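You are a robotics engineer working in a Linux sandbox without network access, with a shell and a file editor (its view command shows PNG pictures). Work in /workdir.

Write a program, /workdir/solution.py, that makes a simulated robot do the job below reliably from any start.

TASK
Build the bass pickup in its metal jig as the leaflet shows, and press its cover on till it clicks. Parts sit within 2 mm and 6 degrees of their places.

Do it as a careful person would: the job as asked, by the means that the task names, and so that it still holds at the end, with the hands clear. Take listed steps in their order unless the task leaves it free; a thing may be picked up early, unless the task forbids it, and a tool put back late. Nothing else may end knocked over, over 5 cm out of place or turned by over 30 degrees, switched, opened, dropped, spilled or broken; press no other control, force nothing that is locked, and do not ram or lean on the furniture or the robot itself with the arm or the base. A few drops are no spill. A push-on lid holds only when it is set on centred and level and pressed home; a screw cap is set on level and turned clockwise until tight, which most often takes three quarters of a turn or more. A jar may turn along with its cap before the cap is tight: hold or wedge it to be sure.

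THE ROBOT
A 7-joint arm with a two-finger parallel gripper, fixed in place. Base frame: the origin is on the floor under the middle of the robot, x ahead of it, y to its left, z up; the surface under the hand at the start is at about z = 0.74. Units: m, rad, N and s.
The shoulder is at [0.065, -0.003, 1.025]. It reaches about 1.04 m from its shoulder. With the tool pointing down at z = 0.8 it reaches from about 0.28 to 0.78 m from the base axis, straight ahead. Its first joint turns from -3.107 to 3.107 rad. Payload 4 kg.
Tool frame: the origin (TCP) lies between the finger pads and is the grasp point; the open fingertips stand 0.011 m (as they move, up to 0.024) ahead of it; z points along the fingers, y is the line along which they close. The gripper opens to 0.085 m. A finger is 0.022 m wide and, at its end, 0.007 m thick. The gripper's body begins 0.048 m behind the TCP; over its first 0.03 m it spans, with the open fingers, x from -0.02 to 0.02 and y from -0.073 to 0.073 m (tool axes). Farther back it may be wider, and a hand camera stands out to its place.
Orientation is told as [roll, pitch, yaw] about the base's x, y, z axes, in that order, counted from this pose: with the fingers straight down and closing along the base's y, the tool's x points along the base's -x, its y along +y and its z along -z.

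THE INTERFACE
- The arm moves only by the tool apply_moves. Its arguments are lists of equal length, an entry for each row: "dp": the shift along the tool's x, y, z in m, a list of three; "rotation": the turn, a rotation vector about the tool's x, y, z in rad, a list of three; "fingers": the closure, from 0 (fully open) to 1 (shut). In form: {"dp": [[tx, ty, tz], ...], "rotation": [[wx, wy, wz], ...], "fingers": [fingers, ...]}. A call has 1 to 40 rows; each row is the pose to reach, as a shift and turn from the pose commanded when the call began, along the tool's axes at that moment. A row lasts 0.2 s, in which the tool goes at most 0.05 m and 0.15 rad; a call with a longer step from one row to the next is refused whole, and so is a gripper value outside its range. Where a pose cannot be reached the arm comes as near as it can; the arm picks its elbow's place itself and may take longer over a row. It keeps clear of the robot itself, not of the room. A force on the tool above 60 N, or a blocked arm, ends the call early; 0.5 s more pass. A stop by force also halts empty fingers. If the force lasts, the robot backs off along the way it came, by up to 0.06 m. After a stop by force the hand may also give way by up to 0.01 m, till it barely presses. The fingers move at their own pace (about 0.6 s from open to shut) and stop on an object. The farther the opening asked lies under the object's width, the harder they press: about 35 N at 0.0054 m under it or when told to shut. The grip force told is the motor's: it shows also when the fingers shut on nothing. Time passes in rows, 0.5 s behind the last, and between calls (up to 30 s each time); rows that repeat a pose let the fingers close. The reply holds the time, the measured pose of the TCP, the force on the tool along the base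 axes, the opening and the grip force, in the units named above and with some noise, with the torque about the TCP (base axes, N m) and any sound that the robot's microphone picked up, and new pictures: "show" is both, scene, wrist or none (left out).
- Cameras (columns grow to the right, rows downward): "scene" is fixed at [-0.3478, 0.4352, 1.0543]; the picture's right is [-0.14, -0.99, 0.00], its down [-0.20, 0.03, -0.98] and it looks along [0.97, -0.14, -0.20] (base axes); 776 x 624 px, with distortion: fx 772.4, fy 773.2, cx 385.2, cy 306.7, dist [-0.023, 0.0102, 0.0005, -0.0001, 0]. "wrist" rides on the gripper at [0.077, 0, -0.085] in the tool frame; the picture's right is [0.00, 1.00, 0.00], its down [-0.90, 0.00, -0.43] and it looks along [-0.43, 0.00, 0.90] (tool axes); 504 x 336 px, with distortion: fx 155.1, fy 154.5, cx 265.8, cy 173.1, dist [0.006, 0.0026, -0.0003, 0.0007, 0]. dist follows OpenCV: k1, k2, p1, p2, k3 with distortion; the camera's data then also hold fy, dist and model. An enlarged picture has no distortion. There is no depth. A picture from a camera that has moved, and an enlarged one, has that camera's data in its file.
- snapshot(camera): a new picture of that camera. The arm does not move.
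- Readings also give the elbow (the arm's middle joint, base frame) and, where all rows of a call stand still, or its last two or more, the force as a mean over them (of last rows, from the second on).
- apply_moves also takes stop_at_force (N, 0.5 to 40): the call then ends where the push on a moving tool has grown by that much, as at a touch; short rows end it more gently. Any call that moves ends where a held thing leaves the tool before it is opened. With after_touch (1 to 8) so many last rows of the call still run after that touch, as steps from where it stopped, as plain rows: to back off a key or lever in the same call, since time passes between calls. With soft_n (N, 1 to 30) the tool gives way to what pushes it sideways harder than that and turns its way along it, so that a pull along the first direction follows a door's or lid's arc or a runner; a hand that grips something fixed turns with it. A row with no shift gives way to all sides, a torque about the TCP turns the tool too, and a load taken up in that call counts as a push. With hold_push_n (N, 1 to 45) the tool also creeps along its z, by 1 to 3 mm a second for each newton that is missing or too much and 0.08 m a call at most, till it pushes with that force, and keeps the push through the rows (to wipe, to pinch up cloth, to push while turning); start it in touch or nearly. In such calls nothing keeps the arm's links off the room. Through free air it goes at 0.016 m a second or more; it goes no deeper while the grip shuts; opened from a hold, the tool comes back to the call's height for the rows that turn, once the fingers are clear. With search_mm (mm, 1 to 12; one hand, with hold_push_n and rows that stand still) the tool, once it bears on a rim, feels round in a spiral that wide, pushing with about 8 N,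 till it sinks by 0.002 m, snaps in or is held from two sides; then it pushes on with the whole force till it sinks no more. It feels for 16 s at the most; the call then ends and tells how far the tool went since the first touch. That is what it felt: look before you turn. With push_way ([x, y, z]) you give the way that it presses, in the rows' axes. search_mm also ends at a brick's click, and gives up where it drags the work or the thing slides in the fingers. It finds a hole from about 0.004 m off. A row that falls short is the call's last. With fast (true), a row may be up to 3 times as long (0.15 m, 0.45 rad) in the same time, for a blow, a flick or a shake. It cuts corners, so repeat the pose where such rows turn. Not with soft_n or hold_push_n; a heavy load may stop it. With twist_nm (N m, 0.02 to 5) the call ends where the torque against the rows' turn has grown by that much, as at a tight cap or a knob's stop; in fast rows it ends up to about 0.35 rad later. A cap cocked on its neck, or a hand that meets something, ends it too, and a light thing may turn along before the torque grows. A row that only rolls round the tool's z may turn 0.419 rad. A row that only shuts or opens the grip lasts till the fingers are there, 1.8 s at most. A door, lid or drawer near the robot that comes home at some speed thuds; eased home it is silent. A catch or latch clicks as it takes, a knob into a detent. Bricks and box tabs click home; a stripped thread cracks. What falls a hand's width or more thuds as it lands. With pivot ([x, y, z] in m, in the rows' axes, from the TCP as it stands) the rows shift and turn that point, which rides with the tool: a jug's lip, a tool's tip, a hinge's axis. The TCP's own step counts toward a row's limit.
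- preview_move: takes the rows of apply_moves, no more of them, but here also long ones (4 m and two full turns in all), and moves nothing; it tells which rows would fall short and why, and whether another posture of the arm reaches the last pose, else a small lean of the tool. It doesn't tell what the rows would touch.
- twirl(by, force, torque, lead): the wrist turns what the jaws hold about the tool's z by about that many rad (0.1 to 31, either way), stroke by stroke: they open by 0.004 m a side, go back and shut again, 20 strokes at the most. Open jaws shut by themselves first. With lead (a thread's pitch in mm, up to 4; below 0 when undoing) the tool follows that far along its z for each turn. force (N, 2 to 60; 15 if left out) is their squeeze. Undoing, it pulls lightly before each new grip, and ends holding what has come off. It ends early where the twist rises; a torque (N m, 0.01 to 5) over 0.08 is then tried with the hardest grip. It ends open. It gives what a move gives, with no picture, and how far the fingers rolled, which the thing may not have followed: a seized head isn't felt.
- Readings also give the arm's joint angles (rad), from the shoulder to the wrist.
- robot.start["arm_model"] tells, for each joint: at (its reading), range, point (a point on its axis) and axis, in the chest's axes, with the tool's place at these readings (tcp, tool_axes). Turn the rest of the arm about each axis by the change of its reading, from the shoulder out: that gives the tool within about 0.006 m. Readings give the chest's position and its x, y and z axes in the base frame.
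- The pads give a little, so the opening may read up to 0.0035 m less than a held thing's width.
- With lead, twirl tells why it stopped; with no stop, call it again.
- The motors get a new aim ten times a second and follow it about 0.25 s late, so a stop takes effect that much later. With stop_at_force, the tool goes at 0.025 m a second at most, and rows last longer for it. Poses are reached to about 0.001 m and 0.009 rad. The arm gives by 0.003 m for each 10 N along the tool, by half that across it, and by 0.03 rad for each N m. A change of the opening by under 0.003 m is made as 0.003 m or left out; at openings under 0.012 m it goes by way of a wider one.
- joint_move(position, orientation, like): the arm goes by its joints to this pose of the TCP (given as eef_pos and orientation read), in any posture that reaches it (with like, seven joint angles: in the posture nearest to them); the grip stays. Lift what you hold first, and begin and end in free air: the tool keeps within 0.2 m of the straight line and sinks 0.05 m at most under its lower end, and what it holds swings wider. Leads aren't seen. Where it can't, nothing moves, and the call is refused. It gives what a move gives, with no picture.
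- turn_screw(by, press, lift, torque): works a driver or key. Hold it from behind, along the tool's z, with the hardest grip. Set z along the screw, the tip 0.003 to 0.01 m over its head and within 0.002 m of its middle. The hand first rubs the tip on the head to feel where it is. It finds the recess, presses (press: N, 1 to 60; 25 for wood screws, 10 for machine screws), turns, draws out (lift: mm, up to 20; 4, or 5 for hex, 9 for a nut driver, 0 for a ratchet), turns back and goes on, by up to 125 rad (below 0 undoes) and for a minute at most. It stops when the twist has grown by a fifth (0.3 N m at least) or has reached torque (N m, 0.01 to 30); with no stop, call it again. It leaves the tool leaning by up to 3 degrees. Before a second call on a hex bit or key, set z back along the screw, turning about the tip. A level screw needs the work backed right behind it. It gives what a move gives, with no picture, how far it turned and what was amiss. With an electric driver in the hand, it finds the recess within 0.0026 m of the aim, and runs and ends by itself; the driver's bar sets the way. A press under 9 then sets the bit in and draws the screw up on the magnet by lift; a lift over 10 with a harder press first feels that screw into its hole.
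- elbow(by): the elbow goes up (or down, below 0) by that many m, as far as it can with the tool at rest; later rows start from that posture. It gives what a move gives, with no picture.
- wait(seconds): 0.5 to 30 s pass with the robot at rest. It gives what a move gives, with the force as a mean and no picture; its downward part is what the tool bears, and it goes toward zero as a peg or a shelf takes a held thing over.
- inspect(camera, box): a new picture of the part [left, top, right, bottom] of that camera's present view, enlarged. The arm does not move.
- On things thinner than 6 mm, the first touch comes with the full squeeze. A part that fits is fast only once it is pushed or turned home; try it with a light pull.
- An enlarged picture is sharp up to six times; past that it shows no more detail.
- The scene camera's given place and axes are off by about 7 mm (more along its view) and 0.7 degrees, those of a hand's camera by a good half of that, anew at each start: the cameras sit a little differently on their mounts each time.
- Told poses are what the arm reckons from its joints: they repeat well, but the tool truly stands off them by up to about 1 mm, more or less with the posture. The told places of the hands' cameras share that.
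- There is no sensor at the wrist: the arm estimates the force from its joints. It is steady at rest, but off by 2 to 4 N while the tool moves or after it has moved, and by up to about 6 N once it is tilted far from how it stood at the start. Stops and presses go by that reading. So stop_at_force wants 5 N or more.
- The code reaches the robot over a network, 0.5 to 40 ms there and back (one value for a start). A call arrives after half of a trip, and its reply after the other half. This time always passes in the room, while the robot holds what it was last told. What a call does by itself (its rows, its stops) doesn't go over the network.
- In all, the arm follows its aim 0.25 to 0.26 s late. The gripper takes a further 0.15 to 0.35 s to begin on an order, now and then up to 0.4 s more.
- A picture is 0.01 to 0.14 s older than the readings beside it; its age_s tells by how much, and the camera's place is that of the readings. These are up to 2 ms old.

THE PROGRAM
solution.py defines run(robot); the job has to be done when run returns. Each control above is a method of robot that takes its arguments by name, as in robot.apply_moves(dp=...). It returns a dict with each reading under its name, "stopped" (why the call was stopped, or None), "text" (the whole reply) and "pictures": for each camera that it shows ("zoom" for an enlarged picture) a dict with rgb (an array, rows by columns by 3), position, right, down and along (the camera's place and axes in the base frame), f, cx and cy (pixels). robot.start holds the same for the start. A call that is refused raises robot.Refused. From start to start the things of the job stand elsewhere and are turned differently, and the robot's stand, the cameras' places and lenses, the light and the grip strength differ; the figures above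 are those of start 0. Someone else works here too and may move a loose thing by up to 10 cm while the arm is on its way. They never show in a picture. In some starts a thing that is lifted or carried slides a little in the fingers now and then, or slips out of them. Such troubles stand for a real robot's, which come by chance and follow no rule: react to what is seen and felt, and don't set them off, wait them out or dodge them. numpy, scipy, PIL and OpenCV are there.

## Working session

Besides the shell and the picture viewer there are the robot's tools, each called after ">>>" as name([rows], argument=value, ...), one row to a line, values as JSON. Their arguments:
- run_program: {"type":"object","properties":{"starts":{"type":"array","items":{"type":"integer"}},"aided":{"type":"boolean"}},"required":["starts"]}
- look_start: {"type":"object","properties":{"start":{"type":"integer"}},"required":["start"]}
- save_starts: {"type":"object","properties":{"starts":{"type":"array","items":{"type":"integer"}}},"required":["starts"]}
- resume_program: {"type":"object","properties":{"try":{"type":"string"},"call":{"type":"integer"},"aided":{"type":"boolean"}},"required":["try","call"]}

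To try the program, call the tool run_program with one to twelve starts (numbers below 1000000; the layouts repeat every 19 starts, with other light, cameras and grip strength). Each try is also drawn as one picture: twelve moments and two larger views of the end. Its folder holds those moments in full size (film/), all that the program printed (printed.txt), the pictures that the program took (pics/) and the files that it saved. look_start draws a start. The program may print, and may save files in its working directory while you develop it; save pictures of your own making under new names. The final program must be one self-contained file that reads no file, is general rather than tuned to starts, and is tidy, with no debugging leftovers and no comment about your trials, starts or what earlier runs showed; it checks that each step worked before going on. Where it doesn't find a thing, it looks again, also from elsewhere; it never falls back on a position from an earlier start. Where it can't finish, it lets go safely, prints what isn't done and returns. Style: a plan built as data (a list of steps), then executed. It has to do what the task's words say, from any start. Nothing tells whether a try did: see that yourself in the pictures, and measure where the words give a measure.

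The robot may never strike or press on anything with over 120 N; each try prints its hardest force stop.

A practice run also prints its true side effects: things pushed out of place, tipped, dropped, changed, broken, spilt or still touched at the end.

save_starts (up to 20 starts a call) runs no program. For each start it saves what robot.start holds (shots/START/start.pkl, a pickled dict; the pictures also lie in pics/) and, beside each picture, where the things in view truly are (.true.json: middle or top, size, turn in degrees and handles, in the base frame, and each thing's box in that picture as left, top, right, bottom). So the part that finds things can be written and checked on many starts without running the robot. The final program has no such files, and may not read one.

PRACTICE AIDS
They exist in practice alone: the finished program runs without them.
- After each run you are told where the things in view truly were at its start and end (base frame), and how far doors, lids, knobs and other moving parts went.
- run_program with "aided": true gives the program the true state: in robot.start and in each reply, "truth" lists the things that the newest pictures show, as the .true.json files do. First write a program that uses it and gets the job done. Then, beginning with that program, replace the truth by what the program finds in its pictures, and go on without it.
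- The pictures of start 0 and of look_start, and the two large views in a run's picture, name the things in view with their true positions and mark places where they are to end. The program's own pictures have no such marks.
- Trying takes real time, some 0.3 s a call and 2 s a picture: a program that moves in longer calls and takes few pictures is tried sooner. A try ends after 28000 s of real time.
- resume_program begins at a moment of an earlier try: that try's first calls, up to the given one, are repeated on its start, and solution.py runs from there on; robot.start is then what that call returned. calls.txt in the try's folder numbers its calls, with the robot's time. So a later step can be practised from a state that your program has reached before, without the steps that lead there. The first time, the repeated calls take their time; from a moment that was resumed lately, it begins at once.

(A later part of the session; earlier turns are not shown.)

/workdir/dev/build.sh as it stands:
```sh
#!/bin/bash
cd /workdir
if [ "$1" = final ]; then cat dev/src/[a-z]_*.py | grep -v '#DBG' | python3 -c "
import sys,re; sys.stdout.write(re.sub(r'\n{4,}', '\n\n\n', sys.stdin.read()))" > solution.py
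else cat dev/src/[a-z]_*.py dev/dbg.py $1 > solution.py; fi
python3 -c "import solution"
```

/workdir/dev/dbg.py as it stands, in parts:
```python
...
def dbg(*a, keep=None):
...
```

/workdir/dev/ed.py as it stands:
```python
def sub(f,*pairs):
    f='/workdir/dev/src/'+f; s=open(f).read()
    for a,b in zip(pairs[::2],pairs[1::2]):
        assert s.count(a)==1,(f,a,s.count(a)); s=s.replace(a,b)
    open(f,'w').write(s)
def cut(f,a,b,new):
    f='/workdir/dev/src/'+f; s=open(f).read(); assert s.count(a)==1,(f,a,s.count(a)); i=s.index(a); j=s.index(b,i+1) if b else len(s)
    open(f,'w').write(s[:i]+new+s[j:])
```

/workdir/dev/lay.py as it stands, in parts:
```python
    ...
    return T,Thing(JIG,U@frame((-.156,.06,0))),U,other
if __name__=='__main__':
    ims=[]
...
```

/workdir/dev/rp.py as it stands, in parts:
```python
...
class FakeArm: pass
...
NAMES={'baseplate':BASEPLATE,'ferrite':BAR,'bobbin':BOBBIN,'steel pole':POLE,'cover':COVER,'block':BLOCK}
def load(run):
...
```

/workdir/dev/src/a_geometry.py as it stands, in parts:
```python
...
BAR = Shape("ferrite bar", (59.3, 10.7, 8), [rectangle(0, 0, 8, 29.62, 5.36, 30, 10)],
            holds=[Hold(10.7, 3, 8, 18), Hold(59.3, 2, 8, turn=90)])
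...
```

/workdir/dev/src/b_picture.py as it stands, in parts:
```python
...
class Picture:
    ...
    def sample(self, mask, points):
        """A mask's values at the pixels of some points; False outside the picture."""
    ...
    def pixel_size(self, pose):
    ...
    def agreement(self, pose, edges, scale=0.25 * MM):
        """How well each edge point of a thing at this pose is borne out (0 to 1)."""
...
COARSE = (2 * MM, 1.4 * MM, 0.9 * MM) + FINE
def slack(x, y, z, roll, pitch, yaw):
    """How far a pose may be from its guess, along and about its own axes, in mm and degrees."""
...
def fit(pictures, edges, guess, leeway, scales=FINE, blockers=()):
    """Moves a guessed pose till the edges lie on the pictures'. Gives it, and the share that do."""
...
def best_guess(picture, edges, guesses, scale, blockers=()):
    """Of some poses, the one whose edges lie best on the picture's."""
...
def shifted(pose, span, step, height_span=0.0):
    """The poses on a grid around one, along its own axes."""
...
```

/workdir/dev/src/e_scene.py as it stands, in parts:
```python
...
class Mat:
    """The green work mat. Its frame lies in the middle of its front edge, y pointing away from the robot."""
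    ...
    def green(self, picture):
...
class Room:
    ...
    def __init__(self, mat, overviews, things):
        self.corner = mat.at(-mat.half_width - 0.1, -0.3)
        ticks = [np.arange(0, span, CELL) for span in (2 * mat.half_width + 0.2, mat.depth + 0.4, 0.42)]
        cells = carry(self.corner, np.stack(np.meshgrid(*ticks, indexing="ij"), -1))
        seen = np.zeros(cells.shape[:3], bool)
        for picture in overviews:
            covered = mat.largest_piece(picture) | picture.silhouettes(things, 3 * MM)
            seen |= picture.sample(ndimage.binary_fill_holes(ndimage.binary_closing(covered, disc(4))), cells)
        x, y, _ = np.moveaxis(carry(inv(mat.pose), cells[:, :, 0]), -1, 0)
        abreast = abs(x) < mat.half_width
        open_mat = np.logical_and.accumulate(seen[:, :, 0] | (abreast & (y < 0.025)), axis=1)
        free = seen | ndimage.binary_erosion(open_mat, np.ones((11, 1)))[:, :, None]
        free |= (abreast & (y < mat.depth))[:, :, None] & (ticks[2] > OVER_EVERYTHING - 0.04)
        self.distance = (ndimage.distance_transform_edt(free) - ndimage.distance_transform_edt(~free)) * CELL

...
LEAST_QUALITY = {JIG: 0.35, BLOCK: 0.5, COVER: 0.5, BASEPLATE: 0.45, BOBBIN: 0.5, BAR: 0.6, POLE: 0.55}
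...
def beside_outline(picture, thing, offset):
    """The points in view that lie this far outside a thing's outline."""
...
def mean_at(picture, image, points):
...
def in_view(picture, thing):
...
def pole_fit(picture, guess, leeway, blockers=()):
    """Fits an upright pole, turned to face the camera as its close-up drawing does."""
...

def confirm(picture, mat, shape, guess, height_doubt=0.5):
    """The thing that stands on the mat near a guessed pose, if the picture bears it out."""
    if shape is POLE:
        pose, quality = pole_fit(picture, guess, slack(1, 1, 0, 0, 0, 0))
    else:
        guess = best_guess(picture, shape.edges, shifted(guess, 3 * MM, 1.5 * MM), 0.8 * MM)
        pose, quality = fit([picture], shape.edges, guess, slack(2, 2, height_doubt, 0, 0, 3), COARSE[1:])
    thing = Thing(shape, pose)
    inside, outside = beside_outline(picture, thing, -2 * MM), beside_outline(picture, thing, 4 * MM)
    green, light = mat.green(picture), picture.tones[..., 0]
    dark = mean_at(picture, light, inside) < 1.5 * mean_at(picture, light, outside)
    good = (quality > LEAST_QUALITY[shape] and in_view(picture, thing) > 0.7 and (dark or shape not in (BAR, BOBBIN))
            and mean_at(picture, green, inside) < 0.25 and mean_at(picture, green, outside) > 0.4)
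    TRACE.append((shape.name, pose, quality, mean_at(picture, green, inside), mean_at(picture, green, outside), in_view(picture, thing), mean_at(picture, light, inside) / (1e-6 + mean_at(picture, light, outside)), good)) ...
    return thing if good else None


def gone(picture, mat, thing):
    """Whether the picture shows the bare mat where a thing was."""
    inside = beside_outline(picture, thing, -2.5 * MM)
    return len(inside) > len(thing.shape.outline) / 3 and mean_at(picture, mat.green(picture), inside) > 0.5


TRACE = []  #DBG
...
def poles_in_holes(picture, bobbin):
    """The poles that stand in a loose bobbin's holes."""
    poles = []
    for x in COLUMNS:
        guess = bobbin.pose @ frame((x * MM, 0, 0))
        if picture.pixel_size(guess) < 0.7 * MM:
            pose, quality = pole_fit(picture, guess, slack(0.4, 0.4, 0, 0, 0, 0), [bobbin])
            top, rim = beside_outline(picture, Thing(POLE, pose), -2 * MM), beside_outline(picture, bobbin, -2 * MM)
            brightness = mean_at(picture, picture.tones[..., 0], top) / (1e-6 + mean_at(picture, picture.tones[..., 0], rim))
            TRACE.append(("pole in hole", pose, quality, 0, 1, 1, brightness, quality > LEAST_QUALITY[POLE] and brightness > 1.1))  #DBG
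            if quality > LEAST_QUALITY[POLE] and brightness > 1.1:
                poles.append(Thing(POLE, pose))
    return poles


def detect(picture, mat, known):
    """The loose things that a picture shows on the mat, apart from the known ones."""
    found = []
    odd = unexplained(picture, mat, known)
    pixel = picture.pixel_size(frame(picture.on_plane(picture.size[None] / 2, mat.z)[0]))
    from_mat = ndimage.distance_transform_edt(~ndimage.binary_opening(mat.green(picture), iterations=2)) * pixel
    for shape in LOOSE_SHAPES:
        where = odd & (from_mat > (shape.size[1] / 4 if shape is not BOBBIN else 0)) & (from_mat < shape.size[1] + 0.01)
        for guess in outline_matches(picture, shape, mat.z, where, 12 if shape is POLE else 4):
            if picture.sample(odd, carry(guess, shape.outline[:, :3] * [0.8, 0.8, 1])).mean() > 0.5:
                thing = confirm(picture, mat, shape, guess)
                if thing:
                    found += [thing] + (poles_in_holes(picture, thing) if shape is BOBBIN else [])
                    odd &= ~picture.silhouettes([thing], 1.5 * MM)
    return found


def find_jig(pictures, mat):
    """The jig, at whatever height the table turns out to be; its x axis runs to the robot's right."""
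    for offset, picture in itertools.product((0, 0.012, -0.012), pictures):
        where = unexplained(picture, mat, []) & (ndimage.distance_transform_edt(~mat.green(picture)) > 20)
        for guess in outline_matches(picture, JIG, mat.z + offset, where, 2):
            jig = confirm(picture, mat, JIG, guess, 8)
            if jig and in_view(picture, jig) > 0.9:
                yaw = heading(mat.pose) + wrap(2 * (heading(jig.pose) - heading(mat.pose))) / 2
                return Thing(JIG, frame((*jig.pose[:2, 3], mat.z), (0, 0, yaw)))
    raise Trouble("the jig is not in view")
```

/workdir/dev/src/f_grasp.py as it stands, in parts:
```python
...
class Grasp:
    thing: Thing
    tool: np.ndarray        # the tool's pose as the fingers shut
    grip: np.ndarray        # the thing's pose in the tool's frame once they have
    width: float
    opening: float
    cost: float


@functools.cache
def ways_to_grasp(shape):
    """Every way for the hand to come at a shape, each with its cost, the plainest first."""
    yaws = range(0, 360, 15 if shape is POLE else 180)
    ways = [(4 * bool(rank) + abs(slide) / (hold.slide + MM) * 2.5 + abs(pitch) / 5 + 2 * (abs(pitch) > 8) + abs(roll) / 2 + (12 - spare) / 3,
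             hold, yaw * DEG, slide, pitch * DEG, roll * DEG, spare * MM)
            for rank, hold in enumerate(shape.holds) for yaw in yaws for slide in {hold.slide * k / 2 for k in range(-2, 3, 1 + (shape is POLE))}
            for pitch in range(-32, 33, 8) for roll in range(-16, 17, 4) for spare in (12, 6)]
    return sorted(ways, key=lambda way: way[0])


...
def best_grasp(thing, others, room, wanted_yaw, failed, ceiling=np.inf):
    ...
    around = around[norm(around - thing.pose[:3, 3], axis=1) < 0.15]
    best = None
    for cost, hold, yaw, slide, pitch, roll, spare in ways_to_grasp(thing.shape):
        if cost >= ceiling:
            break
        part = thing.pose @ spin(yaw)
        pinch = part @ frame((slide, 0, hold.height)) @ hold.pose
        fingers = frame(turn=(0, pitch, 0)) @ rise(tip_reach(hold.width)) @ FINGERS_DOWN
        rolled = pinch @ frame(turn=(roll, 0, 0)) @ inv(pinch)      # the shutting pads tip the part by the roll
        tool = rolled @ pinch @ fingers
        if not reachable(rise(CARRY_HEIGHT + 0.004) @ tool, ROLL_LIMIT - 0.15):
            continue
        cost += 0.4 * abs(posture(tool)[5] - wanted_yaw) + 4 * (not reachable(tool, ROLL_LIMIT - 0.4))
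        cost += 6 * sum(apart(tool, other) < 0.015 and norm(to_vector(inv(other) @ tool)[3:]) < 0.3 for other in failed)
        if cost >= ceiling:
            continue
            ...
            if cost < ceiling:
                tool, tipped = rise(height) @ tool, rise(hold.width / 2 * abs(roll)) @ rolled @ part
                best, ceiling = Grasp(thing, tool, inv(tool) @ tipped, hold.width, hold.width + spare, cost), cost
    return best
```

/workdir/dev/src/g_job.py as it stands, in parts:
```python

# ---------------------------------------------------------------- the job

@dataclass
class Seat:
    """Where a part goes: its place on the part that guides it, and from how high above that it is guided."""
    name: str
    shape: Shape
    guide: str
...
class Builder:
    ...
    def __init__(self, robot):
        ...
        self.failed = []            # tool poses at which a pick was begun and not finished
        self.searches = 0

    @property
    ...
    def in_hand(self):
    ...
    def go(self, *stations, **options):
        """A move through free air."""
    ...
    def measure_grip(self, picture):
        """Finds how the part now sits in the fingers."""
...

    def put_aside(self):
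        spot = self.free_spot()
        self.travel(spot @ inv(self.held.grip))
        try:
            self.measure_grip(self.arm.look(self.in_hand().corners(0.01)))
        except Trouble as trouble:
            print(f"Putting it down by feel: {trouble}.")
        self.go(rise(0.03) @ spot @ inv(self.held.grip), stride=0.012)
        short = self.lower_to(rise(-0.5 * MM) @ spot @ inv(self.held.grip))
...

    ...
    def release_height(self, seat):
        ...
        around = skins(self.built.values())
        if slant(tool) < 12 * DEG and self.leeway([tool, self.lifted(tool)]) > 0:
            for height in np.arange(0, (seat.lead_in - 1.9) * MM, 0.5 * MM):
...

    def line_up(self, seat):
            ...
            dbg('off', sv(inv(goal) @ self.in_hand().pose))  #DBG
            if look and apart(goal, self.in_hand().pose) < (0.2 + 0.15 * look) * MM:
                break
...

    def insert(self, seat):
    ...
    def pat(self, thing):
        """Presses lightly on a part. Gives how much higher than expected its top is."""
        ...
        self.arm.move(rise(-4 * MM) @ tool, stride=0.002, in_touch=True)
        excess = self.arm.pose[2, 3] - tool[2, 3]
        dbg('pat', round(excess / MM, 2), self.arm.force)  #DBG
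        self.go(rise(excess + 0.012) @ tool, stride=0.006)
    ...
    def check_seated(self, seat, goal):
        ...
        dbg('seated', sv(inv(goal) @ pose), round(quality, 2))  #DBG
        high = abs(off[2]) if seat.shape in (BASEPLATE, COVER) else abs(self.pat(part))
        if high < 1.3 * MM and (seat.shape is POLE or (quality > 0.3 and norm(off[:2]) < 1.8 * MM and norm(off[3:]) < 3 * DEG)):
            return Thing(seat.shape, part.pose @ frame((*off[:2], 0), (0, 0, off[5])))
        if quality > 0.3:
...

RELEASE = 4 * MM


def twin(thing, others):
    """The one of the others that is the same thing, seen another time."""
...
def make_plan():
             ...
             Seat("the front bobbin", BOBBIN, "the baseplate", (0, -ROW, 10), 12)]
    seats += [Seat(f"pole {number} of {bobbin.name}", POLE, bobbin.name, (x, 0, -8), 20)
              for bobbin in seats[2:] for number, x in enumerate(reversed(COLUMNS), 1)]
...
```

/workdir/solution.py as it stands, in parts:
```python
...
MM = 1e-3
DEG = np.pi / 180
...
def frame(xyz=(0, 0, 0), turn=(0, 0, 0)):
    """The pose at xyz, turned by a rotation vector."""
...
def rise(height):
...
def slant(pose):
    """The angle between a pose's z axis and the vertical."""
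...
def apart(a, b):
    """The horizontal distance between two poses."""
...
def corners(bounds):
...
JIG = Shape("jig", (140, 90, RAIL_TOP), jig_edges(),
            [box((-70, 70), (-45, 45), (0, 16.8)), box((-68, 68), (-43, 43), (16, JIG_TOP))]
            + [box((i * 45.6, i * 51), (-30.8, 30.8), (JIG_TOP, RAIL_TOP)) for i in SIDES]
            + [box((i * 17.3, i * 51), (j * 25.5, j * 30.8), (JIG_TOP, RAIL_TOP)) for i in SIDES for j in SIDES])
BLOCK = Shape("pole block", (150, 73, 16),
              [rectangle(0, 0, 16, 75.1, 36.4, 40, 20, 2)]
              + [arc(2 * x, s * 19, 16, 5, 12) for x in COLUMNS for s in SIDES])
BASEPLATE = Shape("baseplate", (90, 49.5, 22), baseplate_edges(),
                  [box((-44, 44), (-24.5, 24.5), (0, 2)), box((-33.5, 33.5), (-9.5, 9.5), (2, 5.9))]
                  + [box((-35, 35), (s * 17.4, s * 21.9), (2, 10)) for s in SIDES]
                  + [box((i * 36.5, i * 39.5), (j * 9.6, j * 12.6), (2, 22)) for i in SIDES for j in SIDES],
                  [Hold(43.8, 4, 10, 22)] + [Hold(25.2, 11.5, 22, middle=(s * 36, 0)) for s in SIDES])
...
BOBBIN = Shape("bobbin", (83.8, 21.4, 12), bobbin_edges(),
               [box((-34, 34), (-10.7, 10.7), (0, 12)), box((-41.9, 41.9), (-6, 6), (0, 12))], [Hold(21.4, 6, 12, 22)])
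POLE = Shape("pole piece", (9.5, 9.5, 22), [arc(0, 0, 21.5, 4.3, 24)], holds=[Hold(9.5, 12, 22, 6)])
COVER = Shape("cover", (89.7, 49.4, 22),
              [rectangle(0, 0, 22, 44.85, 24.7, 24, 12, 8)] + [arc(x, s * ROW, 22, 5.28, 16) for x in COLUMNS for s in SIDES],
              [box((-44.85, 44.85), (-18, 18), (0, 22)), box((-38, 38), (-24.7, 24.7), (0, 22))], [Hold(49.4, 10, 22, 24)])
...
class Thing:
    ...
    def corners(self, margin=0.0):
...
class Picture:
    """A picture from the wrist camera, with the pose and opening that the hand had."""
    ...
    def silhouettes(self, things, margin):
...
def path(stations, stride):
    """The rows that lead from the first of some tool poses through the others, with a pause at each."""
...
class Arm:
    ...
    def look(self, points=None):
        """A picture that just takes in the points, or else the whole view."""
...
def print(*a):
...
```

View /workdir/v/a.png

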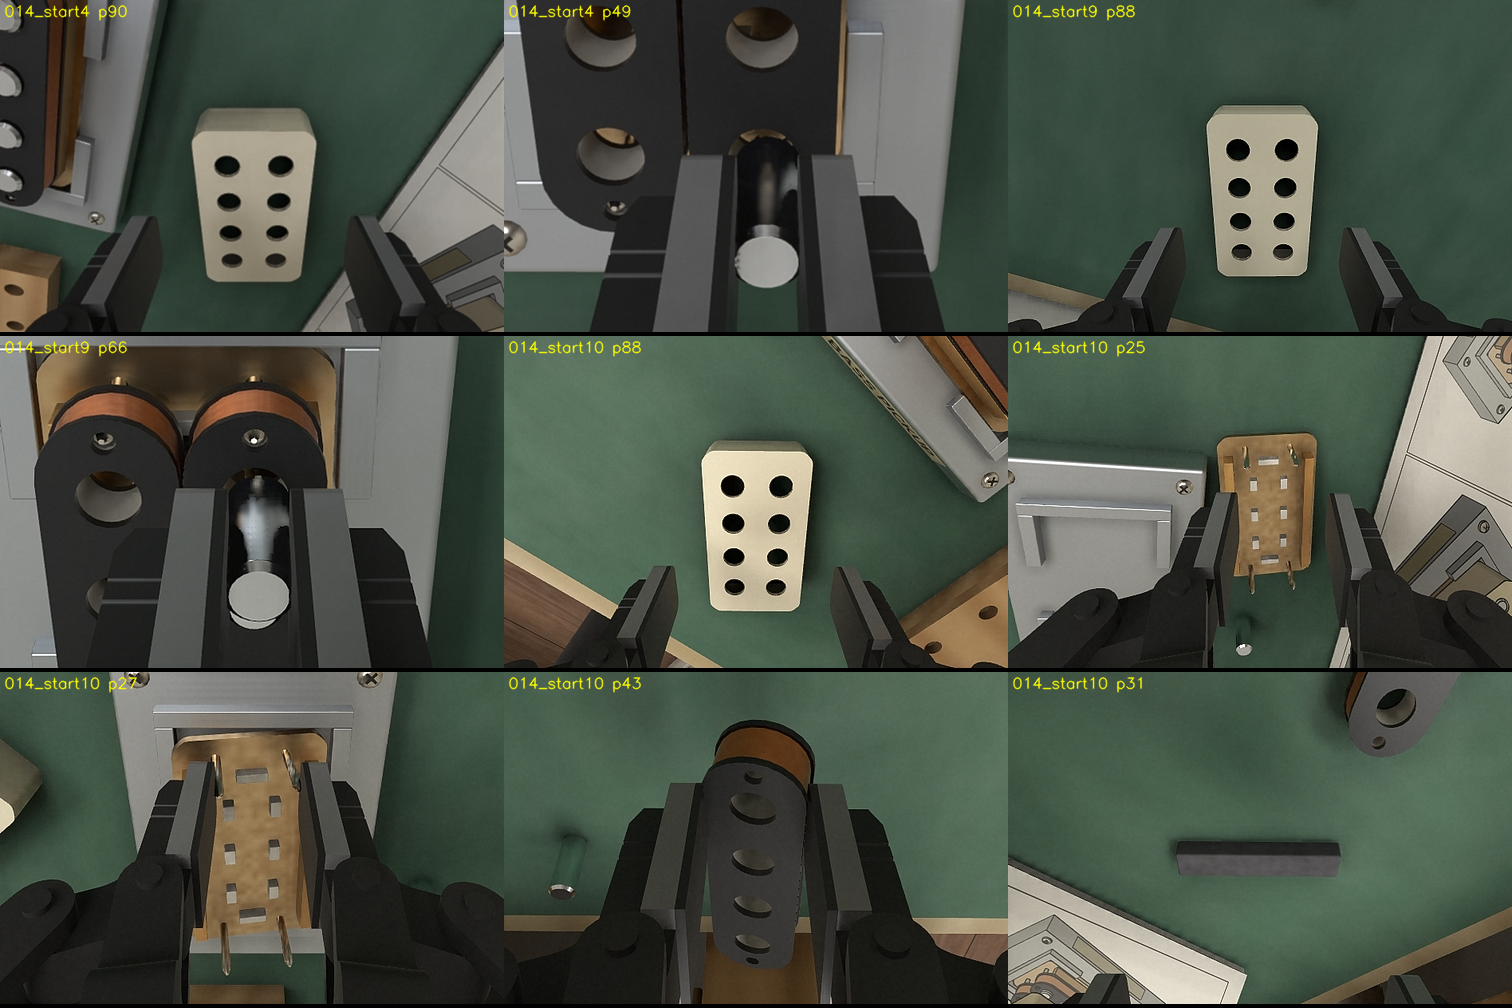

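```bash
cd /workdir && python3 - <<'E'
import sys; sys.path.insert(0,'dev')
from ed import *
sub('e_scene.py','''    from_mat = ndimage.distance_transform_edt(~ndimage.binary_opening(mat.green(picture), iterations=2)) * pixel
''','''    pieces, _ = ndimage.label(ndimage.binary_opening(mat.green(picture), iterations=2))
    open_mat = (pieces > 0) & (np.bincount(pieces.ravel())[pieces] * pixel ** 2 > 0.015 ** 2)    # not just through a hole
    from_mat = ndimage.distance_transform_edt(~open_mat) * pixel
    odd |= (pieces > 0) & ~open_mat & ~picture.silhouettes(known, 1.5 * MM)
''','(shape.size[1] / 4 if shape is not BOBBIN else 0)','shape.size[1] / 4')
sub('f_grasp.py','''    grip: np.ndarray        # the thing's pose in the tool's frame once they have
''','''    grip: np.ndarray        # the thing's pose in the tool's frame
''','''    cost: float

''','''    cost: float
    square: bool            # whether the pads lie flat on the faces by which it goes into the jig

''','''        rolled = pinch @ frame(turn=(roll, 0, 0)) @ inv(pinch)      # the shutting pads tip the part by the roll
        tool = rolled @ pinch @ fingers
''','''        tool = pinch @ frame(turn=(roll, 0, 0)) @ fingers
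''','''                tool, tipped = rise(height) @ tool, rise(hold.width / 2 * abs(roll)) @ rolled @ part
                best, ceiling = Grasp(thing, tool, inv(tool) @ tipped, hold.width, hold.width + spare, cost), cost
''','''                tool, square = rise(height) @ tool, roll == 0 and hold is thing.shape.holds[0]
                best, ceiling = Grasp(thing, tool, inv(tool) @ part, hold.width, hold.width + spare, cost, square), cost
''','''    yaws = range(0, 360, 15 if shape is POLE else 180)
''','''    yaws, rolls = (range(0, 360, 15), [0]) if shape is POLE else ((0, 180), range(-16, 17, 4))
''','2 * (abs(pitch) > 8) + abs(roll) / 2','2 * (abs(pitch) > 8 or roll != 0) + abs(roll) / 2',
'for pitch in range(-32, 33, 8) for roll in range(-16, 17, 4)','for pitch in range(-40, 41, 8) for roll in rolls')
cut('g_job.py','''        try:
            self.measure_grip(self.arm.look(self.in_hand().corners(0.01)))''','        self.go(rise(0.03)','')
sub('g_job.py','''    def put_aside(self):
''','''    def put_aside(self):
        """Puts the held part down on the mat, with the hand leaning against it as when it was taken."""
''','if slant(tool) < 12 * DEG and','if self.held.square and slant(tool) < 14 * DEG and',
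'''            if look and apart(goal, self.in_hand().pose) < (0.2 + 0.15 * look) * MM:''','''            if look and apart(goal, self.in_hand().pose) < 1.2 * MM:''',
'''        excess = self.arm.pose[2, 3] - tool[2, 3]
''','''        excess = self.arm.pose[2, 3] - tool[2, 3] - self.touch_bias
        if abs(excess) < SEATED_WITHIN:
            self.touch_bias += excess / 2
''','''        self.searches = 0
''','''        self.touch_bias = 0.0       # how much higher seated parts feel than they look
        self.searches = 0
''','''        high = abs(off[2]) if seat.shape in (BASEPLATE, COVER) else abs(self.pat(part))
        if high < 1.3 * MM and (seat.shape is POLE or (quality > 0.3 and norm(off[:2]) < 1.8 * MM and norm(off[3:]) < 3 * DEG)):
''','''        looks_right = quality > 0.3 and norm(off[:2]) < 1.8 * MM and abs(off[2]) < 2.2 * MM and norm(off[3:]) < 2.2 * DEG
        feels_right = seat.shape in (BASEPLATE, COVER) or abs(self.pat(part)) < SEATED_WITHIN
        if feels_right and (looks_right or seat.shape is POLE):
''','(x, 0, -8), 20)','(x, 0, -7.5), 19.5)','''RELEASE = 4 * MM


def twin''','def twin','''# ---------------------------------------------------------------- the job

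''','''# ---------------------------------------------------------------- the job

RELEASE = 4 * MM
SEATED_WITHIN = 1.4 * MM


''')
E
dev/build.sh; cat > dev/rp2.py <<'E'
from rp import *
import solution
def load2(run):
    D=pickle.load(open(f'runs/{run}/log.pkl','rb')); a=FakeArm(); a.mount=D['mount']
    F=sorted(glob.glob(f'runs/{run}/pics/*_zoom.png'),key=lambda f:int(f.split('/')[-1].split('_')[0]))
    def pic(n):
        l=D['log'][n-1]; a.pose,a.opening=l['tool'],l['opening']; p=Picture({**l,'rgb':cv2.imread(F[n-1])[...,::-1].copy()},a); p.call=l['call']; return p
    over=[pic(i+1) for i,l in enumerate(D['log'][:16]) if l['tag']=='over']
    jig=Thing(JIG,D['jig']); return D,pic,Mat(over,jig.pose[2,3]),jig,over
def truth_at(D,call):
    T=[]
    for c,tr in D['truth']:
        if c==call:
            for t in (tr['things'] if isinstance(tr,dict) else tr):
                for n,S in NAMES.items():
                    if n in t['name']: T.append(Thing(S,frame((*t['centre'][:2],t['foot_top_z'][0]),(0,0,(t['yaw']+90*(S is BLOCK))*DEG))))
    return T
E
cat > dev/q1.py <<'E'
from rp2 import *
for a in sys.argv[1:]:
    run,ns=a.split(':'); D,pic,mat,jig,over=load2(run)
    for n in ns.split(','):
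        TRACE.clear(); t0=time.time(); F=detect(pic(int(n)),mat,[jig]); builtins.print(run,n,[f.shape.name for f in F],round(time.time()-t0,1))
        for t in TRACE: builtins.print('   ',t[0],t[1][:2,3]*1e3,np.array(t[2:7]),t[7])
E
python3 dev/q1.py 014_start4:90 014_start9:88; python3 dev/p1.py 8 11
```

```text
014_start4 90 ['cover', 'ferrite bar'] 0.8
    cover [530.5  456.72] [0.79 0.   0.83 1.   1.65] True
    baseplate [597.29 541.61] [0.12 0.24 0.44 0.5  0.99] False
    baseplate [546.72 571.68] [0.13 0.   0.62 0.53 1.25] False
    bobbin [646.8  467.05] [0.18 0.   0.33 0.31 1.18] False
    bobbin [633.24 463.28] [0.26 0.   0.74 0.41 1.46] False
    bobbin [642.99 462.34] [0.12 0.23 0.53 0.46 1.19] False
    ferrite bar [529.54 553.46] [0.41 0.01 0.51 0.82 1.09] False
    ferrite bar [552.77 531.03] [0.71 0.02 0.42 0.81 0.98] True
    ferrite bar [631.35 461.97] [0.72 0.   0.6  0.69 1.27] False
    pole piece [605.69 480.1 ] [0.34 0.   0.   0.62 1.08] False
    pole piece [614.24 480.5 ] [0.52 0.   0.   0.54 0.74] False
    pole piece [512.49 350.64] [0.27 0.   0.62 1.   1.11] False
    pole piece [593.58 481.43] [0.22 0.   0.54 0.58 1.35] False
014_start9 88 ['cover'] 0.2
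    cover [622.15 321.11] [0.87 0.   1.   1.   1.79] True
    pole piece [678.07 239.99] [0.28 0.   0.67 0.71 1.21] False
8 4.2s ferr:c5 sl0 p0 w11+12 tip3.0 x18 | bobb:c10 sl4 p4 w21+12 tip6.0 x11 | pole:NONE | pole:c7 sl8 p8 w10+12 tip12.0 x-0 | bobb:c8 sl8 p8 w21+12 tip6.0 x22
11 2.5s base:c9 sl8 p8 w25+12 tip11.5 x-36 | bobb:c3 sl8 p8 w21+12 tip6.0 x11 | cove:c9 sl24 p24 w49+12 tip10.0 x-12
```

```bash
cd /workdir && python3 - <<'E'
import sys; sys.path.insert(0,'dev')
from ed import *
sub('e_scene.py','''        free |= (abreast & (y < mat.depth))''','''        rim = ndimage.binary_dilation(open_mat, np.ones((7, 1))) & (abs(abs(x) - mat.half_width) < 0.02)
        free |= rim[:, :, None] & (ticks[2] < 0.055)
        free |= (abreast & (y < mat.depth))''')
cut('e_scene.py','def confirm(','def gone(','''def confirm(picture, mat, shape, guess, known=(), height_doubt=0.5):
    """The thing that stands on the mat near a guessed pose, if the picture bears it out: by its edges,
    by the mat all round it and none within it, and by its being dark if it should be."""
    if shape is POLE:
        pose, quality = pole_fit(picture, guess, slack(1, 1, 0, 0, 0, 0))
    else:
        guess = best_guess(picture, shape.edges, shifted(guess, 3 * MM, 1.5 * MM), 0.8 * MM)
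        pose, quality = fit([picture], shape.edges, guess, slack(2, 2, height_doubt, 0, 0, 3), COARSE[1:])
    thing, green, light = Thing(shape, pose), mat.green(picture), picture.tones[..., 0]
    inside, outside = beside_outline(picture, thing, -2 * MM), beside_outline(picture, thing, 4 * MM)
    outside = outside[~picture.sample(picture.silhouettes([*known, thing], MM) & ~green, outside)]
    ends = picture.agreement(pose, shape.outline[abs(shape.outline[:, 4]) > 0.7]).mean()
    dark = mean_at(picture, light, inside) < 1.5 * mean_at(picture, light, outside)
    good = (quality > LEAST_QUALITY[shape] and ends > 0.25 and in_view(picture, thing) > 0.7
            and mean_at(picture, green, inside) < 0.25 and mean_at(picture, green, outside) > 0.55
            and (dark or shape not in (BAR, BOBBIN)))
    TRACE.append((shape.name, pose, quality, mean_at(picture, green, inside), mean_at(picture, green, outside), in_view(picture, thing), mean_at(picture, light, inside) / (1e-6 + mean_at(picture, light, outside)), ends, good))  #DBG
    return thing if good else None


''')
sub('e_scene.py','confirm(picture, mat, shape, guess)\n','confirm(picture, mat, shape, guess, known + found)\n','confirm(picture, mat, JIG, guess, 8)','confirm(picture, mat, JIG, guess, height_doubt=8)','0, 1, 1, brightness, quality','0, 1, 1, brightness, 1, quality')
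E
dev/build.sh; python3 dev/p1.py 8; cat > dev/q2.py <<'E'
from rp2 import *
import re,collections
from multiprocessing import Pool
def job(run):
    D,pic,mat,jig,over=load2(run); txt=open(f'runs/{run}/dbg.txt').read()
    ns=[i+1 for i,l in enumerate(D['log'][:16]) if l['tag']!='over']+[int(n) for n in re.findall(r'/p(\d+)\] look',txt)][:16]
    R=[]
    for n in ns:
        p=pic(n); T=[t for t in truth_at(D,p.call) if t.pose[2,3]<.745]; TRACE.clear(); F=detect(p,mat,[jig]+([Thing(COVER,jig.pose@rise(.022))] if n>30 else []))
        for t in TRACE:
            nm=t[0].replace('pole in hole','pole piece')
            R.append((run,n,t[0],any(o.shape.name==nm and apart(o.pose,t[1])<.003 for o in T),*t[2:],t[1][:2,3]))
        for o in T:
            if in_view(p,o)>.9 and not any(f.shape is o.shape and apart(f.pose,o.pose)<.003 for f in F): R.append((run,n,o.shape.name,'MISS',round(p.pixel_size(o.pose)/MM,2),o.pose[:2,3]))
    return R
if __name__=='__main__':
    R=sum(Pool(2).map(job,sys.argv[1:]),[]); pickle.dump(R,open('dev/q2.pkl','wb')); P=builtins.print
    for nm in sorted({r[2] for r in R}):
        A=np.array([r[4:10] for r in R if r[2]==nm and r[3] is True and r[7]>.7])
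        if len(A): P(nm,len(A),'q,in,out,view,light,ends  min',A.min(0),'p10',np.percentile(A,10,axis=0),'max',A.max(0)[[1,4]])
    for r in R:
        if r[3] is False and (r[10] or (r[4]>.4 and r[5]<.3 and r[6]>.45 and r[7]>.6 and r[9]>.2 and (r[2]!='pole in hole' or r[4]>.5))): P('FALSE' if r[10] else 'near',r[0],r[1],r[2],np.array(r[4:10]),r[11]*1e3)
        if r[3] is True and not r[10] and r[7]>.9: P('rejected',r[0],r[1],r[2],np.array(r[4:10]))
    for r in R:
        if r[3]=='MISS': P('miss',r[0],r[1],r[2],r[4],r[5]*1e3)
E
OMP_NUM_THREADS=1 python3 dev/q2.py 014_start4 014_start9 014_start10
```

```text
8 4.1s ferr:c5 sl0 p0 w11+12 tip3.0 x18 | bobb:c10 sl4 p4 w21+12 tip6.0 x11 | pole:NONE | pole:c7 sl8 p8 w10+12 tip12.0 x-0 | bobb:c8 sl8 p8 w21+12 tip6.0 x22
FALSE 014_start4 5 bobbin [0.59 0.   1.   1.   0.97 0.9 ] [366.62 269.36]
FALSE 014_start4 5 ferrite bar [0.85 0.   1.   0.84 1.07 0.56] [258.21 370.17]
near 014_start4 5 ferrite bar [0.51 0.   0.5  1.   1.27 0.48] [446.49 209.23]
FALSE 014_start4 5 pole piece [0.94 0.   1.   1.   1.71 0.95] [256.2 313.2]
FALSE 014_start4 5 pole piece [0.91 0.   1.   1.   1.65 0.94] [280.42 259.74]
FALSE 014_start4 5 pole piece [0.82 0.   1.   1.   1.64 0.76] [436.1  156.02]
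FALSE 014_start4 5 pole piece [0.83 0.   1.   1.   1.54 0.79] [398.98 151.84]
FALSE 014_start4 5 pole piece [0.69 0.   1.   1.   1.35 0.75] [407.95 282.94]
FALSE 014_start4 6 bobbin [0.82 0.   1.   1.   1.03 0.81] [218.26 425.22]
near 014_start4 6 bobbin [0.58 0.   1.   0.66 0.98 0.39] [366.54 269.62]
FALSE 014_start4 6 ferrite bar [0.82 0.   1.   1.   1.06 0.86] [258.18 370.24]
FALSE 014_start4 6 pole piece [0.94 0.   1.   1.   1.65 0.96] [280.5  259.81]
FALSE 014_start4 6 pole piece [0.96 0.   1.   1.   1.74 0.97] [256.26 313.39]
near 014_start4 7 ferrite bar [0.48 0.   0.5  1.   1.28 0.47] [447.73 207.81]
FALSE 014_start4 7 pole piece [0.9  0.   1.   1.   1.66 0.92] [436.14 156.04]
FALSE 014_start4 7 pole piece [0.85 0.   1.   1.   1.54 0.78] [399.07 151.96]
FALSE 014_start4 10 pole block [0.91 0.   1.   1.   1.58 0.89] [499.97 253.21]
FALSE 014_start4 10 bobbin [0.76 0.   1.   1.   0.93 0.73] [365.49 269.29]
FALSE 014_start4 10 ferrite bar [0.88 0.   1.   1.   1.07 0.83] [257.18 370.3 ]
FALSE 014_start4 10 pole piece [0.87 0.   1.   1.   1.37 0.84] [407.18 283.97]
near 014_start4 11 baseplate [0.7  0.   0.46 1.   1.6  0.75] [319.71 562.89]
FALSE 014_start4 11 bobbin [0.85 0.   1.   0.88 1.06 0.51] [216.86 424.82]
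FALSE 014_start4 11 ferrite bar [0.86 0.   1.   1.   1.07 0.77] [257.3  370.36]
FALSE 014_start4 11 pole piece [0.87 0.   1.   1.   1.76 0.89] [392.67 519.57]
FALSE 014_start4 12 pole block [0.91 0.   1.   1.   1.58 0.9 ] [499.9 253.2]
FALSE 014_start4 12 pole piece [0.79 0.   1.   1.   1.61 0.77] [578.6  180.96]
FALSE 014_start4 13 cover [0.68 0.   1.   1.   1.88 0.83] [530.46 456.73]
near 014_start4 13 ferrite bar [0.54 0.   0.5  1.   1.26 0.49] [555.15 294.53]
near 014_start4 13 ferrite bar [0.51 0.   0.5  1.   1.23 0.49] [543.35 306.43]
near 014_start4 13 ferrite bar [0.55 0.   0.88 0.75 1.55 0.44] [555.11 260.3 ]
near 014_start4 13 ferrite bar [0.43 0.   0.58 0.75 1.22 0.44] [509.07 306.65]
FALSE 014_start4 13 pole piece [0.94 0.   1.   1.   1.71 0.94] [392.61 519.57]
FALSE 014_start4 13 pole piece [0.77 0.   1.   1.   1.54 0.79] [626.51 381.13]
FALSE 014_start4 14 cover [0.67 0.   1.   0.79 1.8  0.48] [530.13 456.89]
FALSE 014_start4 14 pole piece [0.89 0.   1.   1.   1.67 0.9 ] [392.66 519.48]
near 014_start4 15 ferrite bar [0.53 0.   0.5  1.   1.26 0.49] [555.16 294.36]
near 014_start4 15 ferrite bar [0.49 0.   0.5  1.   1.23 0.32] [543.44 306.15]
near 014_start4 15 ferrite bar [0.56 0.   0.83 0.75 1.52 0.49] [555.08 260.14]
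FALSE 014_start4 15 pole piece [0.75 0.   1.   1.   1.53 0.77] [626.62 381.11]
FALSE 014_start4 25 baseplate [0.75 0.   0.92 1.   1.43 0.79] [318.9  561.77]
FALSE 014_start4 25 pole piece [0.72 0.   1.   1.   1.17 0.8 ] [392.47 518.37]
near 014_start4 31 bobbin [0.71 0.   1.   0.7  0.9  0.45] [217.54 424.1 ]
FALSE 014_start4 31 ferrite bar [0.87 0.   1.   1.   1.06 0.88] [256.91 369.58]
near 014_start4 31 pole piece [0.55 0.   1.   1.   1.59 0.5 ] [255.27 312.84]
FALSE 014_start4 36 bobbin [0.63 0.   1.   1.   0.87 0.76] [366.42 268.84]
FALSE 014_start4 36 pole piece [0.57 0.   0.88 1.   1.21 0.48] [280.2  258.44]
near 014_start4 36 pole piece [0.41 0.   0.75 0.83 0.98 0.41] [413.76 239.3 ]
FALSE 014_start4 40 bobbin [0.84 0.   1.   1.   1.05 0.84] [216.67 423.49]
FALSE 014_start4 40 pole piece [0.58 0.   1.   1.   1.5  0.47] [255.11 312.29]
FALSE 014_start4 46 pole piece [0.77 0.   1.   1.   1.59 0.51] [407.83 283.42]
FALSE 014_start4 52 pole piece [0.73 0.   1.   1.   1.58 0.54] [437.08 155.64]
FALSE 014_start4 52 pole piece [0.6  0.   1.   1.   1.41 0.5 ] [399.47 150.98]
FALSE 014_start4 58 pole piece [0.62 0.   1.   1.   1.56 0.51] [255.81 311.77]
FALSE 014_start4 63 pole piece [0.58 0.   1.   1.   1.53 0.58] [399.04 151.31]
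FALSE 014_start4 69 pole piece [0.66 0.   1.   1.   1.5  0.56] [279.88 258.94]
FALSE 014_start4 75 pole piece [0.59 0.   1.   1.   1.6  0.59] [579.43 181.63]
FALSE 014_start4 80 pole piece [0.56 0.   1.   1.   1.45 0.54] [392.67 518.98]
FALSE 014_start4 85 pole piece [0.59 0.   1.   1.   1.59 0.46] [626.81 382.4 ]
FALSE 014_start4 90 cover [0.79 0.   1.   1.   1.81 0.95] [530.5  456.72]
FALSE 014_start4 100 cover [0.83 0.   1.   1.   1.79 0.96] [530.3 456.9]
FALSE 014_start4 110 cover [0.81 0.   1.   1.   1.8  0.93] [530.47 456.82]
FALSE 014_start4 120 cover [0.75 0.   1.   1.   1.82 0.92] [530.39 456.74]
FALSE 014_start9 5 baseplate [0.73 0.   1.   1.   1.56 0.85] [267.34 449.68]
FALSE 014_start9 5 bobbin [0.71 0.   1.   1.   0.9  0.78] [348.24 292.6 ]
FALSE 014_start9 5 pole piece [0.66 0.   1.   1.   1.41 0.71] [396.44 418.19]
FALSE 014_start9 6 baseplate [0.72 0.   1.   1.   1.55 0.87] [267.37 449.79]
FALSE 014_start9 6 ferrite bar [0.86 0.   1.   1.   1.1  0.71] [153.77 468.18]
FALSE 014_start9 7 bobbin [0.71 0.   1.   1.   0.9  0.75] [348.27 292.74]
FALSE 014_start9 7 pole piece [0.78 0.   1.   1.   1.59 0.8 ] [526.19 260.66]
FALSE 014_start9 10 pole block [0.81 0.   1.   1.   1.58 0.93] [464.45 360.58]
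near 014_start9 10 ferrite bar [0.43 0.   0.5  1.   0.78 0.22] [295.73 446.83]
FALSE 014_start9 10 pole piece [0.77 0.   1.   1.   1.38 0.78] [479.13 461.59]
FALSE 014_start9 10 pole piece [0.86 0.   1.   1.   1.3  0.92] [397.   418.63]
FALSE 014_start9 11 baseplate [0.48 0.   1.   1.   1.11 0.9 ] [268.97 449.88]
FALSE 014_start9 11 pole piece [0.79 0.   1.   1.   1.68 0.86] [311.04 621.37]
FALSE 014_start9 12 pole block [0.83 0.   1.   1.   1.59 0.93] [464.32 360.41]
FALSE 014_start9 12 cover [0.84 0.   1.   1.   1.76 0.94] [621.88 321.39]
FALSE 014_start9 12 pole piece [0.9  0.   1.   1.   1.57 0.86] [526.19 261.26]
FALSE 014_start9 12 pole piece [0.84 0.   1.   1.   1.39 0.81] [479.09 461.46]
FALSE 014_start9 13 bobbin [0.7  0.   1.   1.   1.13 0.91] [465.93 568.77]
near 014_start9 13 ferrite bar [0.54 0.   0.46 1.   1.28 0.49] [519.05 402.44]
near 014_start9 13 ferrite bar [0.55 0.   0.46 1.   1.25 0.48] [507.25 414.2 ]
FALSE 014_start9 13 pole piece [0.85 0.   1.   1.   1.61 0.91] [310.75 621.45]
FALSE 014_start9 13 pole piece [0.94 0.   1.   1.   1.83 0.95] [418.26 605.86]
FALSE 014_start9 13 pole piece [0.92 0.   1.   1.   1.63 0.95] [612.03 452.61]
FALSE 014_start9 13 pole piece [0.89 0.   1.   1.   1.38 0.85] [478.99 461.35]
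FALSE 014_start9 13 pole piece [0.68 0.   1.   1.   1.2  0.55] [501.93 521.3 ]
FALSE 014_start9 14 bobbin [0.7  0.   1.   1.   1.13 0.92] [465.82 568.83]
FALSE 014_start9 14 pole piece [0.85 0.   1.   1.   1.67 0.95] [310.62 621.59]
FALSE 014_start9 14 pole piece [0.89 0.   1.   1.   1.9  0.9 ] [418.22 605.99]
FALSE 014_start9 15 cover [0.85 0.   1.   1.   1.76 0.95] [621.6  321.26]
near 014_start9 15 ferrite bar [0.55 0.   0.5  1.   1.29 0.49] [518.79 402.44]
near 014_start9 15 ferrite bar [0.55 0.   0.5  1.   1.28 0.48] [508.46 412.68]
FALSE 014_start9 15 pole piece [0.91 0.   1.   1.   1.64 0.94] [611.83 452.62]
FALSE 014_start9 15 pole piece [0.88 0.   1.   1.   1.39 0.84] [478.73 461.4 ]
FALSE 014_start9 15 pole piece [0.65 0.   1.   1.   1.24 0.53] [502.11 520.59]
FALSE 014_start9 25 baseplate [0.85 0.   1.   1.   1.22 0.75] [267.67 448.28]
FALSE 014_start9 25 ferrite bar [0.89 0.   1.   0.75 1.26 0.45] [153.9  467.23]
FALSE 014_start9 29 ferrite bar [0.9  0.   1.   1.   1.04 0.9 ] [153.71 467.51]
FALSE 014_start9 31 ferrite bar [0.85 0.   1.   1.   1.04 0.9 ] [187.   462.64]
FALSE 014_start9 36 bobbin [0.69 0.   1.   1.   0.85 0.74] [348.34 292.55]
FALSE 014_start9 40 bobbin [0.67 0.   1.   1.   0.88 0.85] [466.04 568.24]
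FALSE 014_start9 40 pole in hole [0.62 0.   1.   1.   1.29 1.  ] [439.32 557.79]
FALSE 014_start9 40 pole piece [0.71 0.   1.   1.   1.6  0.7 ] [418.56 604.95]
FALSE 014_start9 40 pole piece [0.63 0.   1.   1.   1.72 0.62] [501.48 520.35]
FALSE 014_start9 41 bobbin [0.73 0.   1.   0.89 0.97 0.89] [466.26 568.2 ]
FALSE 014_start9 41 pole in hole [0.65 0.   1.   1.   1.95 1.  ] [440.2  557.82]
FALSE 014_start9 41 pole piece [0.67 0.   1.   1.   1.09 0.33] [418.78 605.18]
FALSE 014_start9 43 bobbin [0.7  0.   1.   1.   0.9  0.85] [466.83 568.82]
FALSE 014_start9 43 pole piece [0.69 0.   1.   1.   1.6  0.67] [418.82 605.05]
FALSE 014_start9 43 pole piece [0.62 0.   1.   1.   1.73 0.63] [501.66 520.31]
near 014_start9 49 ferrite bar [0.56 0.   0.84 0.72 1.4  0.44] [505.63 416.79]
FALSE 014_start9 49 pole piece [0.64 0.   1.   1.   1.65 0.62] [478.61 460.54]
FALSE 014_start9 49 pole piece [0.59 0.   1.   1.   1.5  0.65] [501.61 520.62]
FALSE 014_start9 55 pole piece [0.66 0.   1.   1.   1.57 0.68] [501.64 520.89]
FALSE 014_start9 59 pole piece [0.66 0.   1.   1.   1.59 0.67] [526.34 260.28]
FALSE 014_start9 63 pole piece [0.56 0.   1.   1.   1.65 0.55] [356.86 632.34]
FALSE 014_start9 63 pole piece [0.56 0.   1.   1.   1.45 0.66] [311.18 620.66]
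FALSE 014_start9 69 pole piece [0.75 0.   1.   1.   1.45 0.43] [357.71 632.77]
FALSE 014_start9 73 pole piece [0.65 0.   1.   1.   1.47 0.63] [396.41 418.18]
FALSE 014_start9 79 pole piece [0.58 0.   1.   1.   1.54 0.65] [418.24 605.45]
FALSE 014_start9 84 pole piece [0.65 0.   1.   1.   1.58 0.61] [612.63 452.35]
FALSE 014_start9 88 cover [0.87 0.   1.   1.   1.79 0.9 ] [622.15 321.11]
FALSE 014_start10 5 cover [0.91 0.   1.   1.   1.91 0.75] [340.58 455.13]
FALSE 014_start10 5 pole piece [0.93 0.   1.   1.   1.67 0.97] [240.51 450.18]
FALSE 014_start10 5 pole piece [0.86 0.   1.   1.   1.62 0.86] [521.43 335.73]
FALSE 014_start10 5 pole piece [0.69 0.   1.   1.   1.35 0.77] [413.84 412.8 ]
FALSE 014_start10 5 pole piece [0.61 0.   1.   1.   1.34 0.65] [400.08 354.07]
near 014_start10 5 pole piece [0.66 0.   0.5  1.   1.2  0.87] [291.28 363.37]
FALSE 014_start10 6 cover [0.91 0.   1.   1.   1.91 0.74] [340.38 455.23]
FALSE 014_start10 6 bobbin [0.84 0.   1.   1.   0.99 0.88] [194.35 594.57]
FALSE 014_start10 6 pole piece [0.84 0.   1.   1.   1.66 0.96] [240.44 450.11]
near 014_start10 6 pole piece [0.65 0.   0.5  1.   1.2  0.84] [291.02 363.52]
FALSE 014_start10 7 pole piece [0.86 0.   1.   1.   1.61 0.87] [521.38 335.78]
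FALSE 014_start10 7 pole piece [0.72 0.   1.   1.   1.35 0.8 ] [413.7  412.93]
FALSE 014_start10 7 pole piece [0.68 0.   1.   1.   1.34 0.65] [400.06 354.29]
FALSE 014_start10 10 pole block [0.82 0.   1.   1.   1.59 0.94] [500.25 395.5 ]
FALSE 014_start10 10 cover [0.93 0.   1.   0.83 1.63 0.73] [340.15 454.99]
near 014_start10 10 baseplate [0.75 0.   0.68 0.62 1.74 0.72] [461.01 631.57]
FALSE 014_start10 10 pole piece [0.86 0.   1.   1.   1.59 0.84] [585.77 468.3 ]
FALSE 014_start10 10 pole piece [0.91 0.   1.   1.   1.61 0.88] [521.47 335.97]
FALSE 014_start10 10 pole piece [0.8  0.   1.   1.   1.32 0.89] [413.98 413.41]
FALSE 014_start10 10 pole piece [0.68 0.   1.   1.   1.39 0.72] [519.37 566.79]
near 014_start10 10 pole piece [0.84 0.   1.   0.62 1.3  0.64] [400.09 354.07]
FALSE 014_start10 11 cover [0.93 0.   1.   0.78 1.63 0.66] [340.19 455.  ]
near 014_start10 11 baseplate [0.73 0.   0.63 0.61 1.74 0.72] [461.06 631.59]
FALSE 014_start10 11 bobbin [0.93 0.   1.   1.   1.05 0.88] [314.26 636.31]
FALSE 014_start10 11 bobbin [0.94 0.   1.   0.75 1.05 0.48] [194.09 594.02]
FALSE 014_start10 11 ferrite bar [0.91 0.   1.   0.81 1.08 0.61] [359.14 722.58]
FALSE 014_start10 11 pole piece [0.76 0.   1.   1.   1.83 0.82] [250.82 680.78]
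FALSE 014_start10 11 pole piece [0.7  0.   1.   0.92 1.32 0.68] [519.33 567.2 ]
FALSE 014_start10 12 pole block [0.82 0.   1.   1.   1.6  0.93] [500.1  395.27]
FALSE 014_start10 12 pole piece [0.86 0.   1.   1.   1.58 0.82] [585.55 468.28]
FALSE 014_start10 12 pole piece [0.88 0.   1.   1.   1.6  0.91] [521.42 335.93]
FALSE 014_start10 12 pole piece [0.87 0.   1.   1.   1.29 0.92] [399.96 353.93]
FALSE 014_start10 13 baseplate [0.71 0.   0.8  1.   1.61 0.9 ] [460.94 631.41]
FALSE 014_start10 13 pole piece [0.94 0.   1.   1.   1.58 0.93] [585.6  468.13]
FALSE 014_start10 13 pole piece [0.77 0.   1.   1.   1.38 0.81] [519.21 567.18]
FALSE 014_start10 14 baseplate [0.68 0.   0.79 1.   1.6  0.9 ] [460.93 631.42]
FALSE 014_start10 14 ferrite bar [0.92 0.   1.   1.   1.1  0.9 ] [359.22 722.46]
FALSE 014_start10 14 pole piece [0.74 0.   1.   1.   1.38 0.7 ] [519.28 567.22]
near 014_start10 15 ferrite bar [0.55 0.   0.5  1.   1.29 0.49] [554.71 437.15]
FALSE 014_start10 15 pole piece [0.91 0.   1.   1.   1.57 0.92] [585.59 468.09]
FALSE 014_start10 25 baseplate [0.85 0.   1.   0.77 1.42 0.83] [461.78 630.42]
FALSE 014_start10 25 pole piece [0.66 0.   1.   1.   1.65 0.51] [518.41 567.04]
FALSE 014_start10 31 ferrite bar [0.92 0.   1.   1.   0.98 0.86] [359.39 721.81]
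FALSE 014_start10 33 ferrite bar [0.88 0.   1.   1.   1.08 0.88] [280.08 554.14]
FALSE 014_start10 38 bobbin [0.75 0.   1.   1.   0.94 0.84] [314.6 635.5]
FALSE 014_start10 38 pole piece [0.63 0.   1.   1.   1.71 0.67] [251.83 679.42]
FALSE 014_start10 42 bobbin [0.9  0.   1.   1.   1.04 0.88] [194.57 593.43]
FALSE 014_start10 44 bobbin [0.86 0.   1.   1.   1.06 0.85] [252.48 583.87]
near 014_start10 48 ferrite bar [0.51 0.   1.   0.61 1.39 0.34] [557.09 399.29]
FALSE 014_start10 48 pole piece [0.66 0.   1.   1.   1.57 0.67] [585.9  467.45]
FALSE 014_start10 52 pole piece [0.66 0.   0.67 1.   1.39 0.58] [290.47 362.62]
FALSE 014_start10 56 pole piece [0.81 0.   1.   1.   1.61 0.53] [414.53 412.53]
FALSE 014_start10 56 pole piece [0.76 0.   1.   1.   1.5  0.52] [400.38 352.69]
FALSE 014_start10 62 pole piece [0.58 0.   1.   1.   1.53 0.59] [241.05 450.12]
near 014_start10 66 ferrite bar [0.58 0.   0.58 0.8  1.26 0.49] [456.07 336.42]
near 014_start10 66 ferrite bar [0.5  0.   0.5  1.   1.23 0.52] [490.37 336.45]
FALSE 014_start10 66 pole piece [0.64 0.   1.   1.   1.59 0.66] [521.54 335.36]
FALSE 014_start10 70 pole piece [0.6  0.   1.   1.   1.59 0.6 ] [399.63 353.36]
FALSE 014_start10 74 pole piece [0.58 0.   1.   1.   1.55 0.53] [519.25 567.26]
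FALSE 014_start10 80 pole piece [0.71 0.   1.   1.   1.5  0.52] [251.14 680.68]
FALSE 014_start10 82 pole piece [0.62 0.   1.   1.   1.49 0.6 ] [294.77 624.42]
FALSE 014_start10 88 cover [0.89 0.   1.   1.   1.76 0.94] [340.58 454.51]
```

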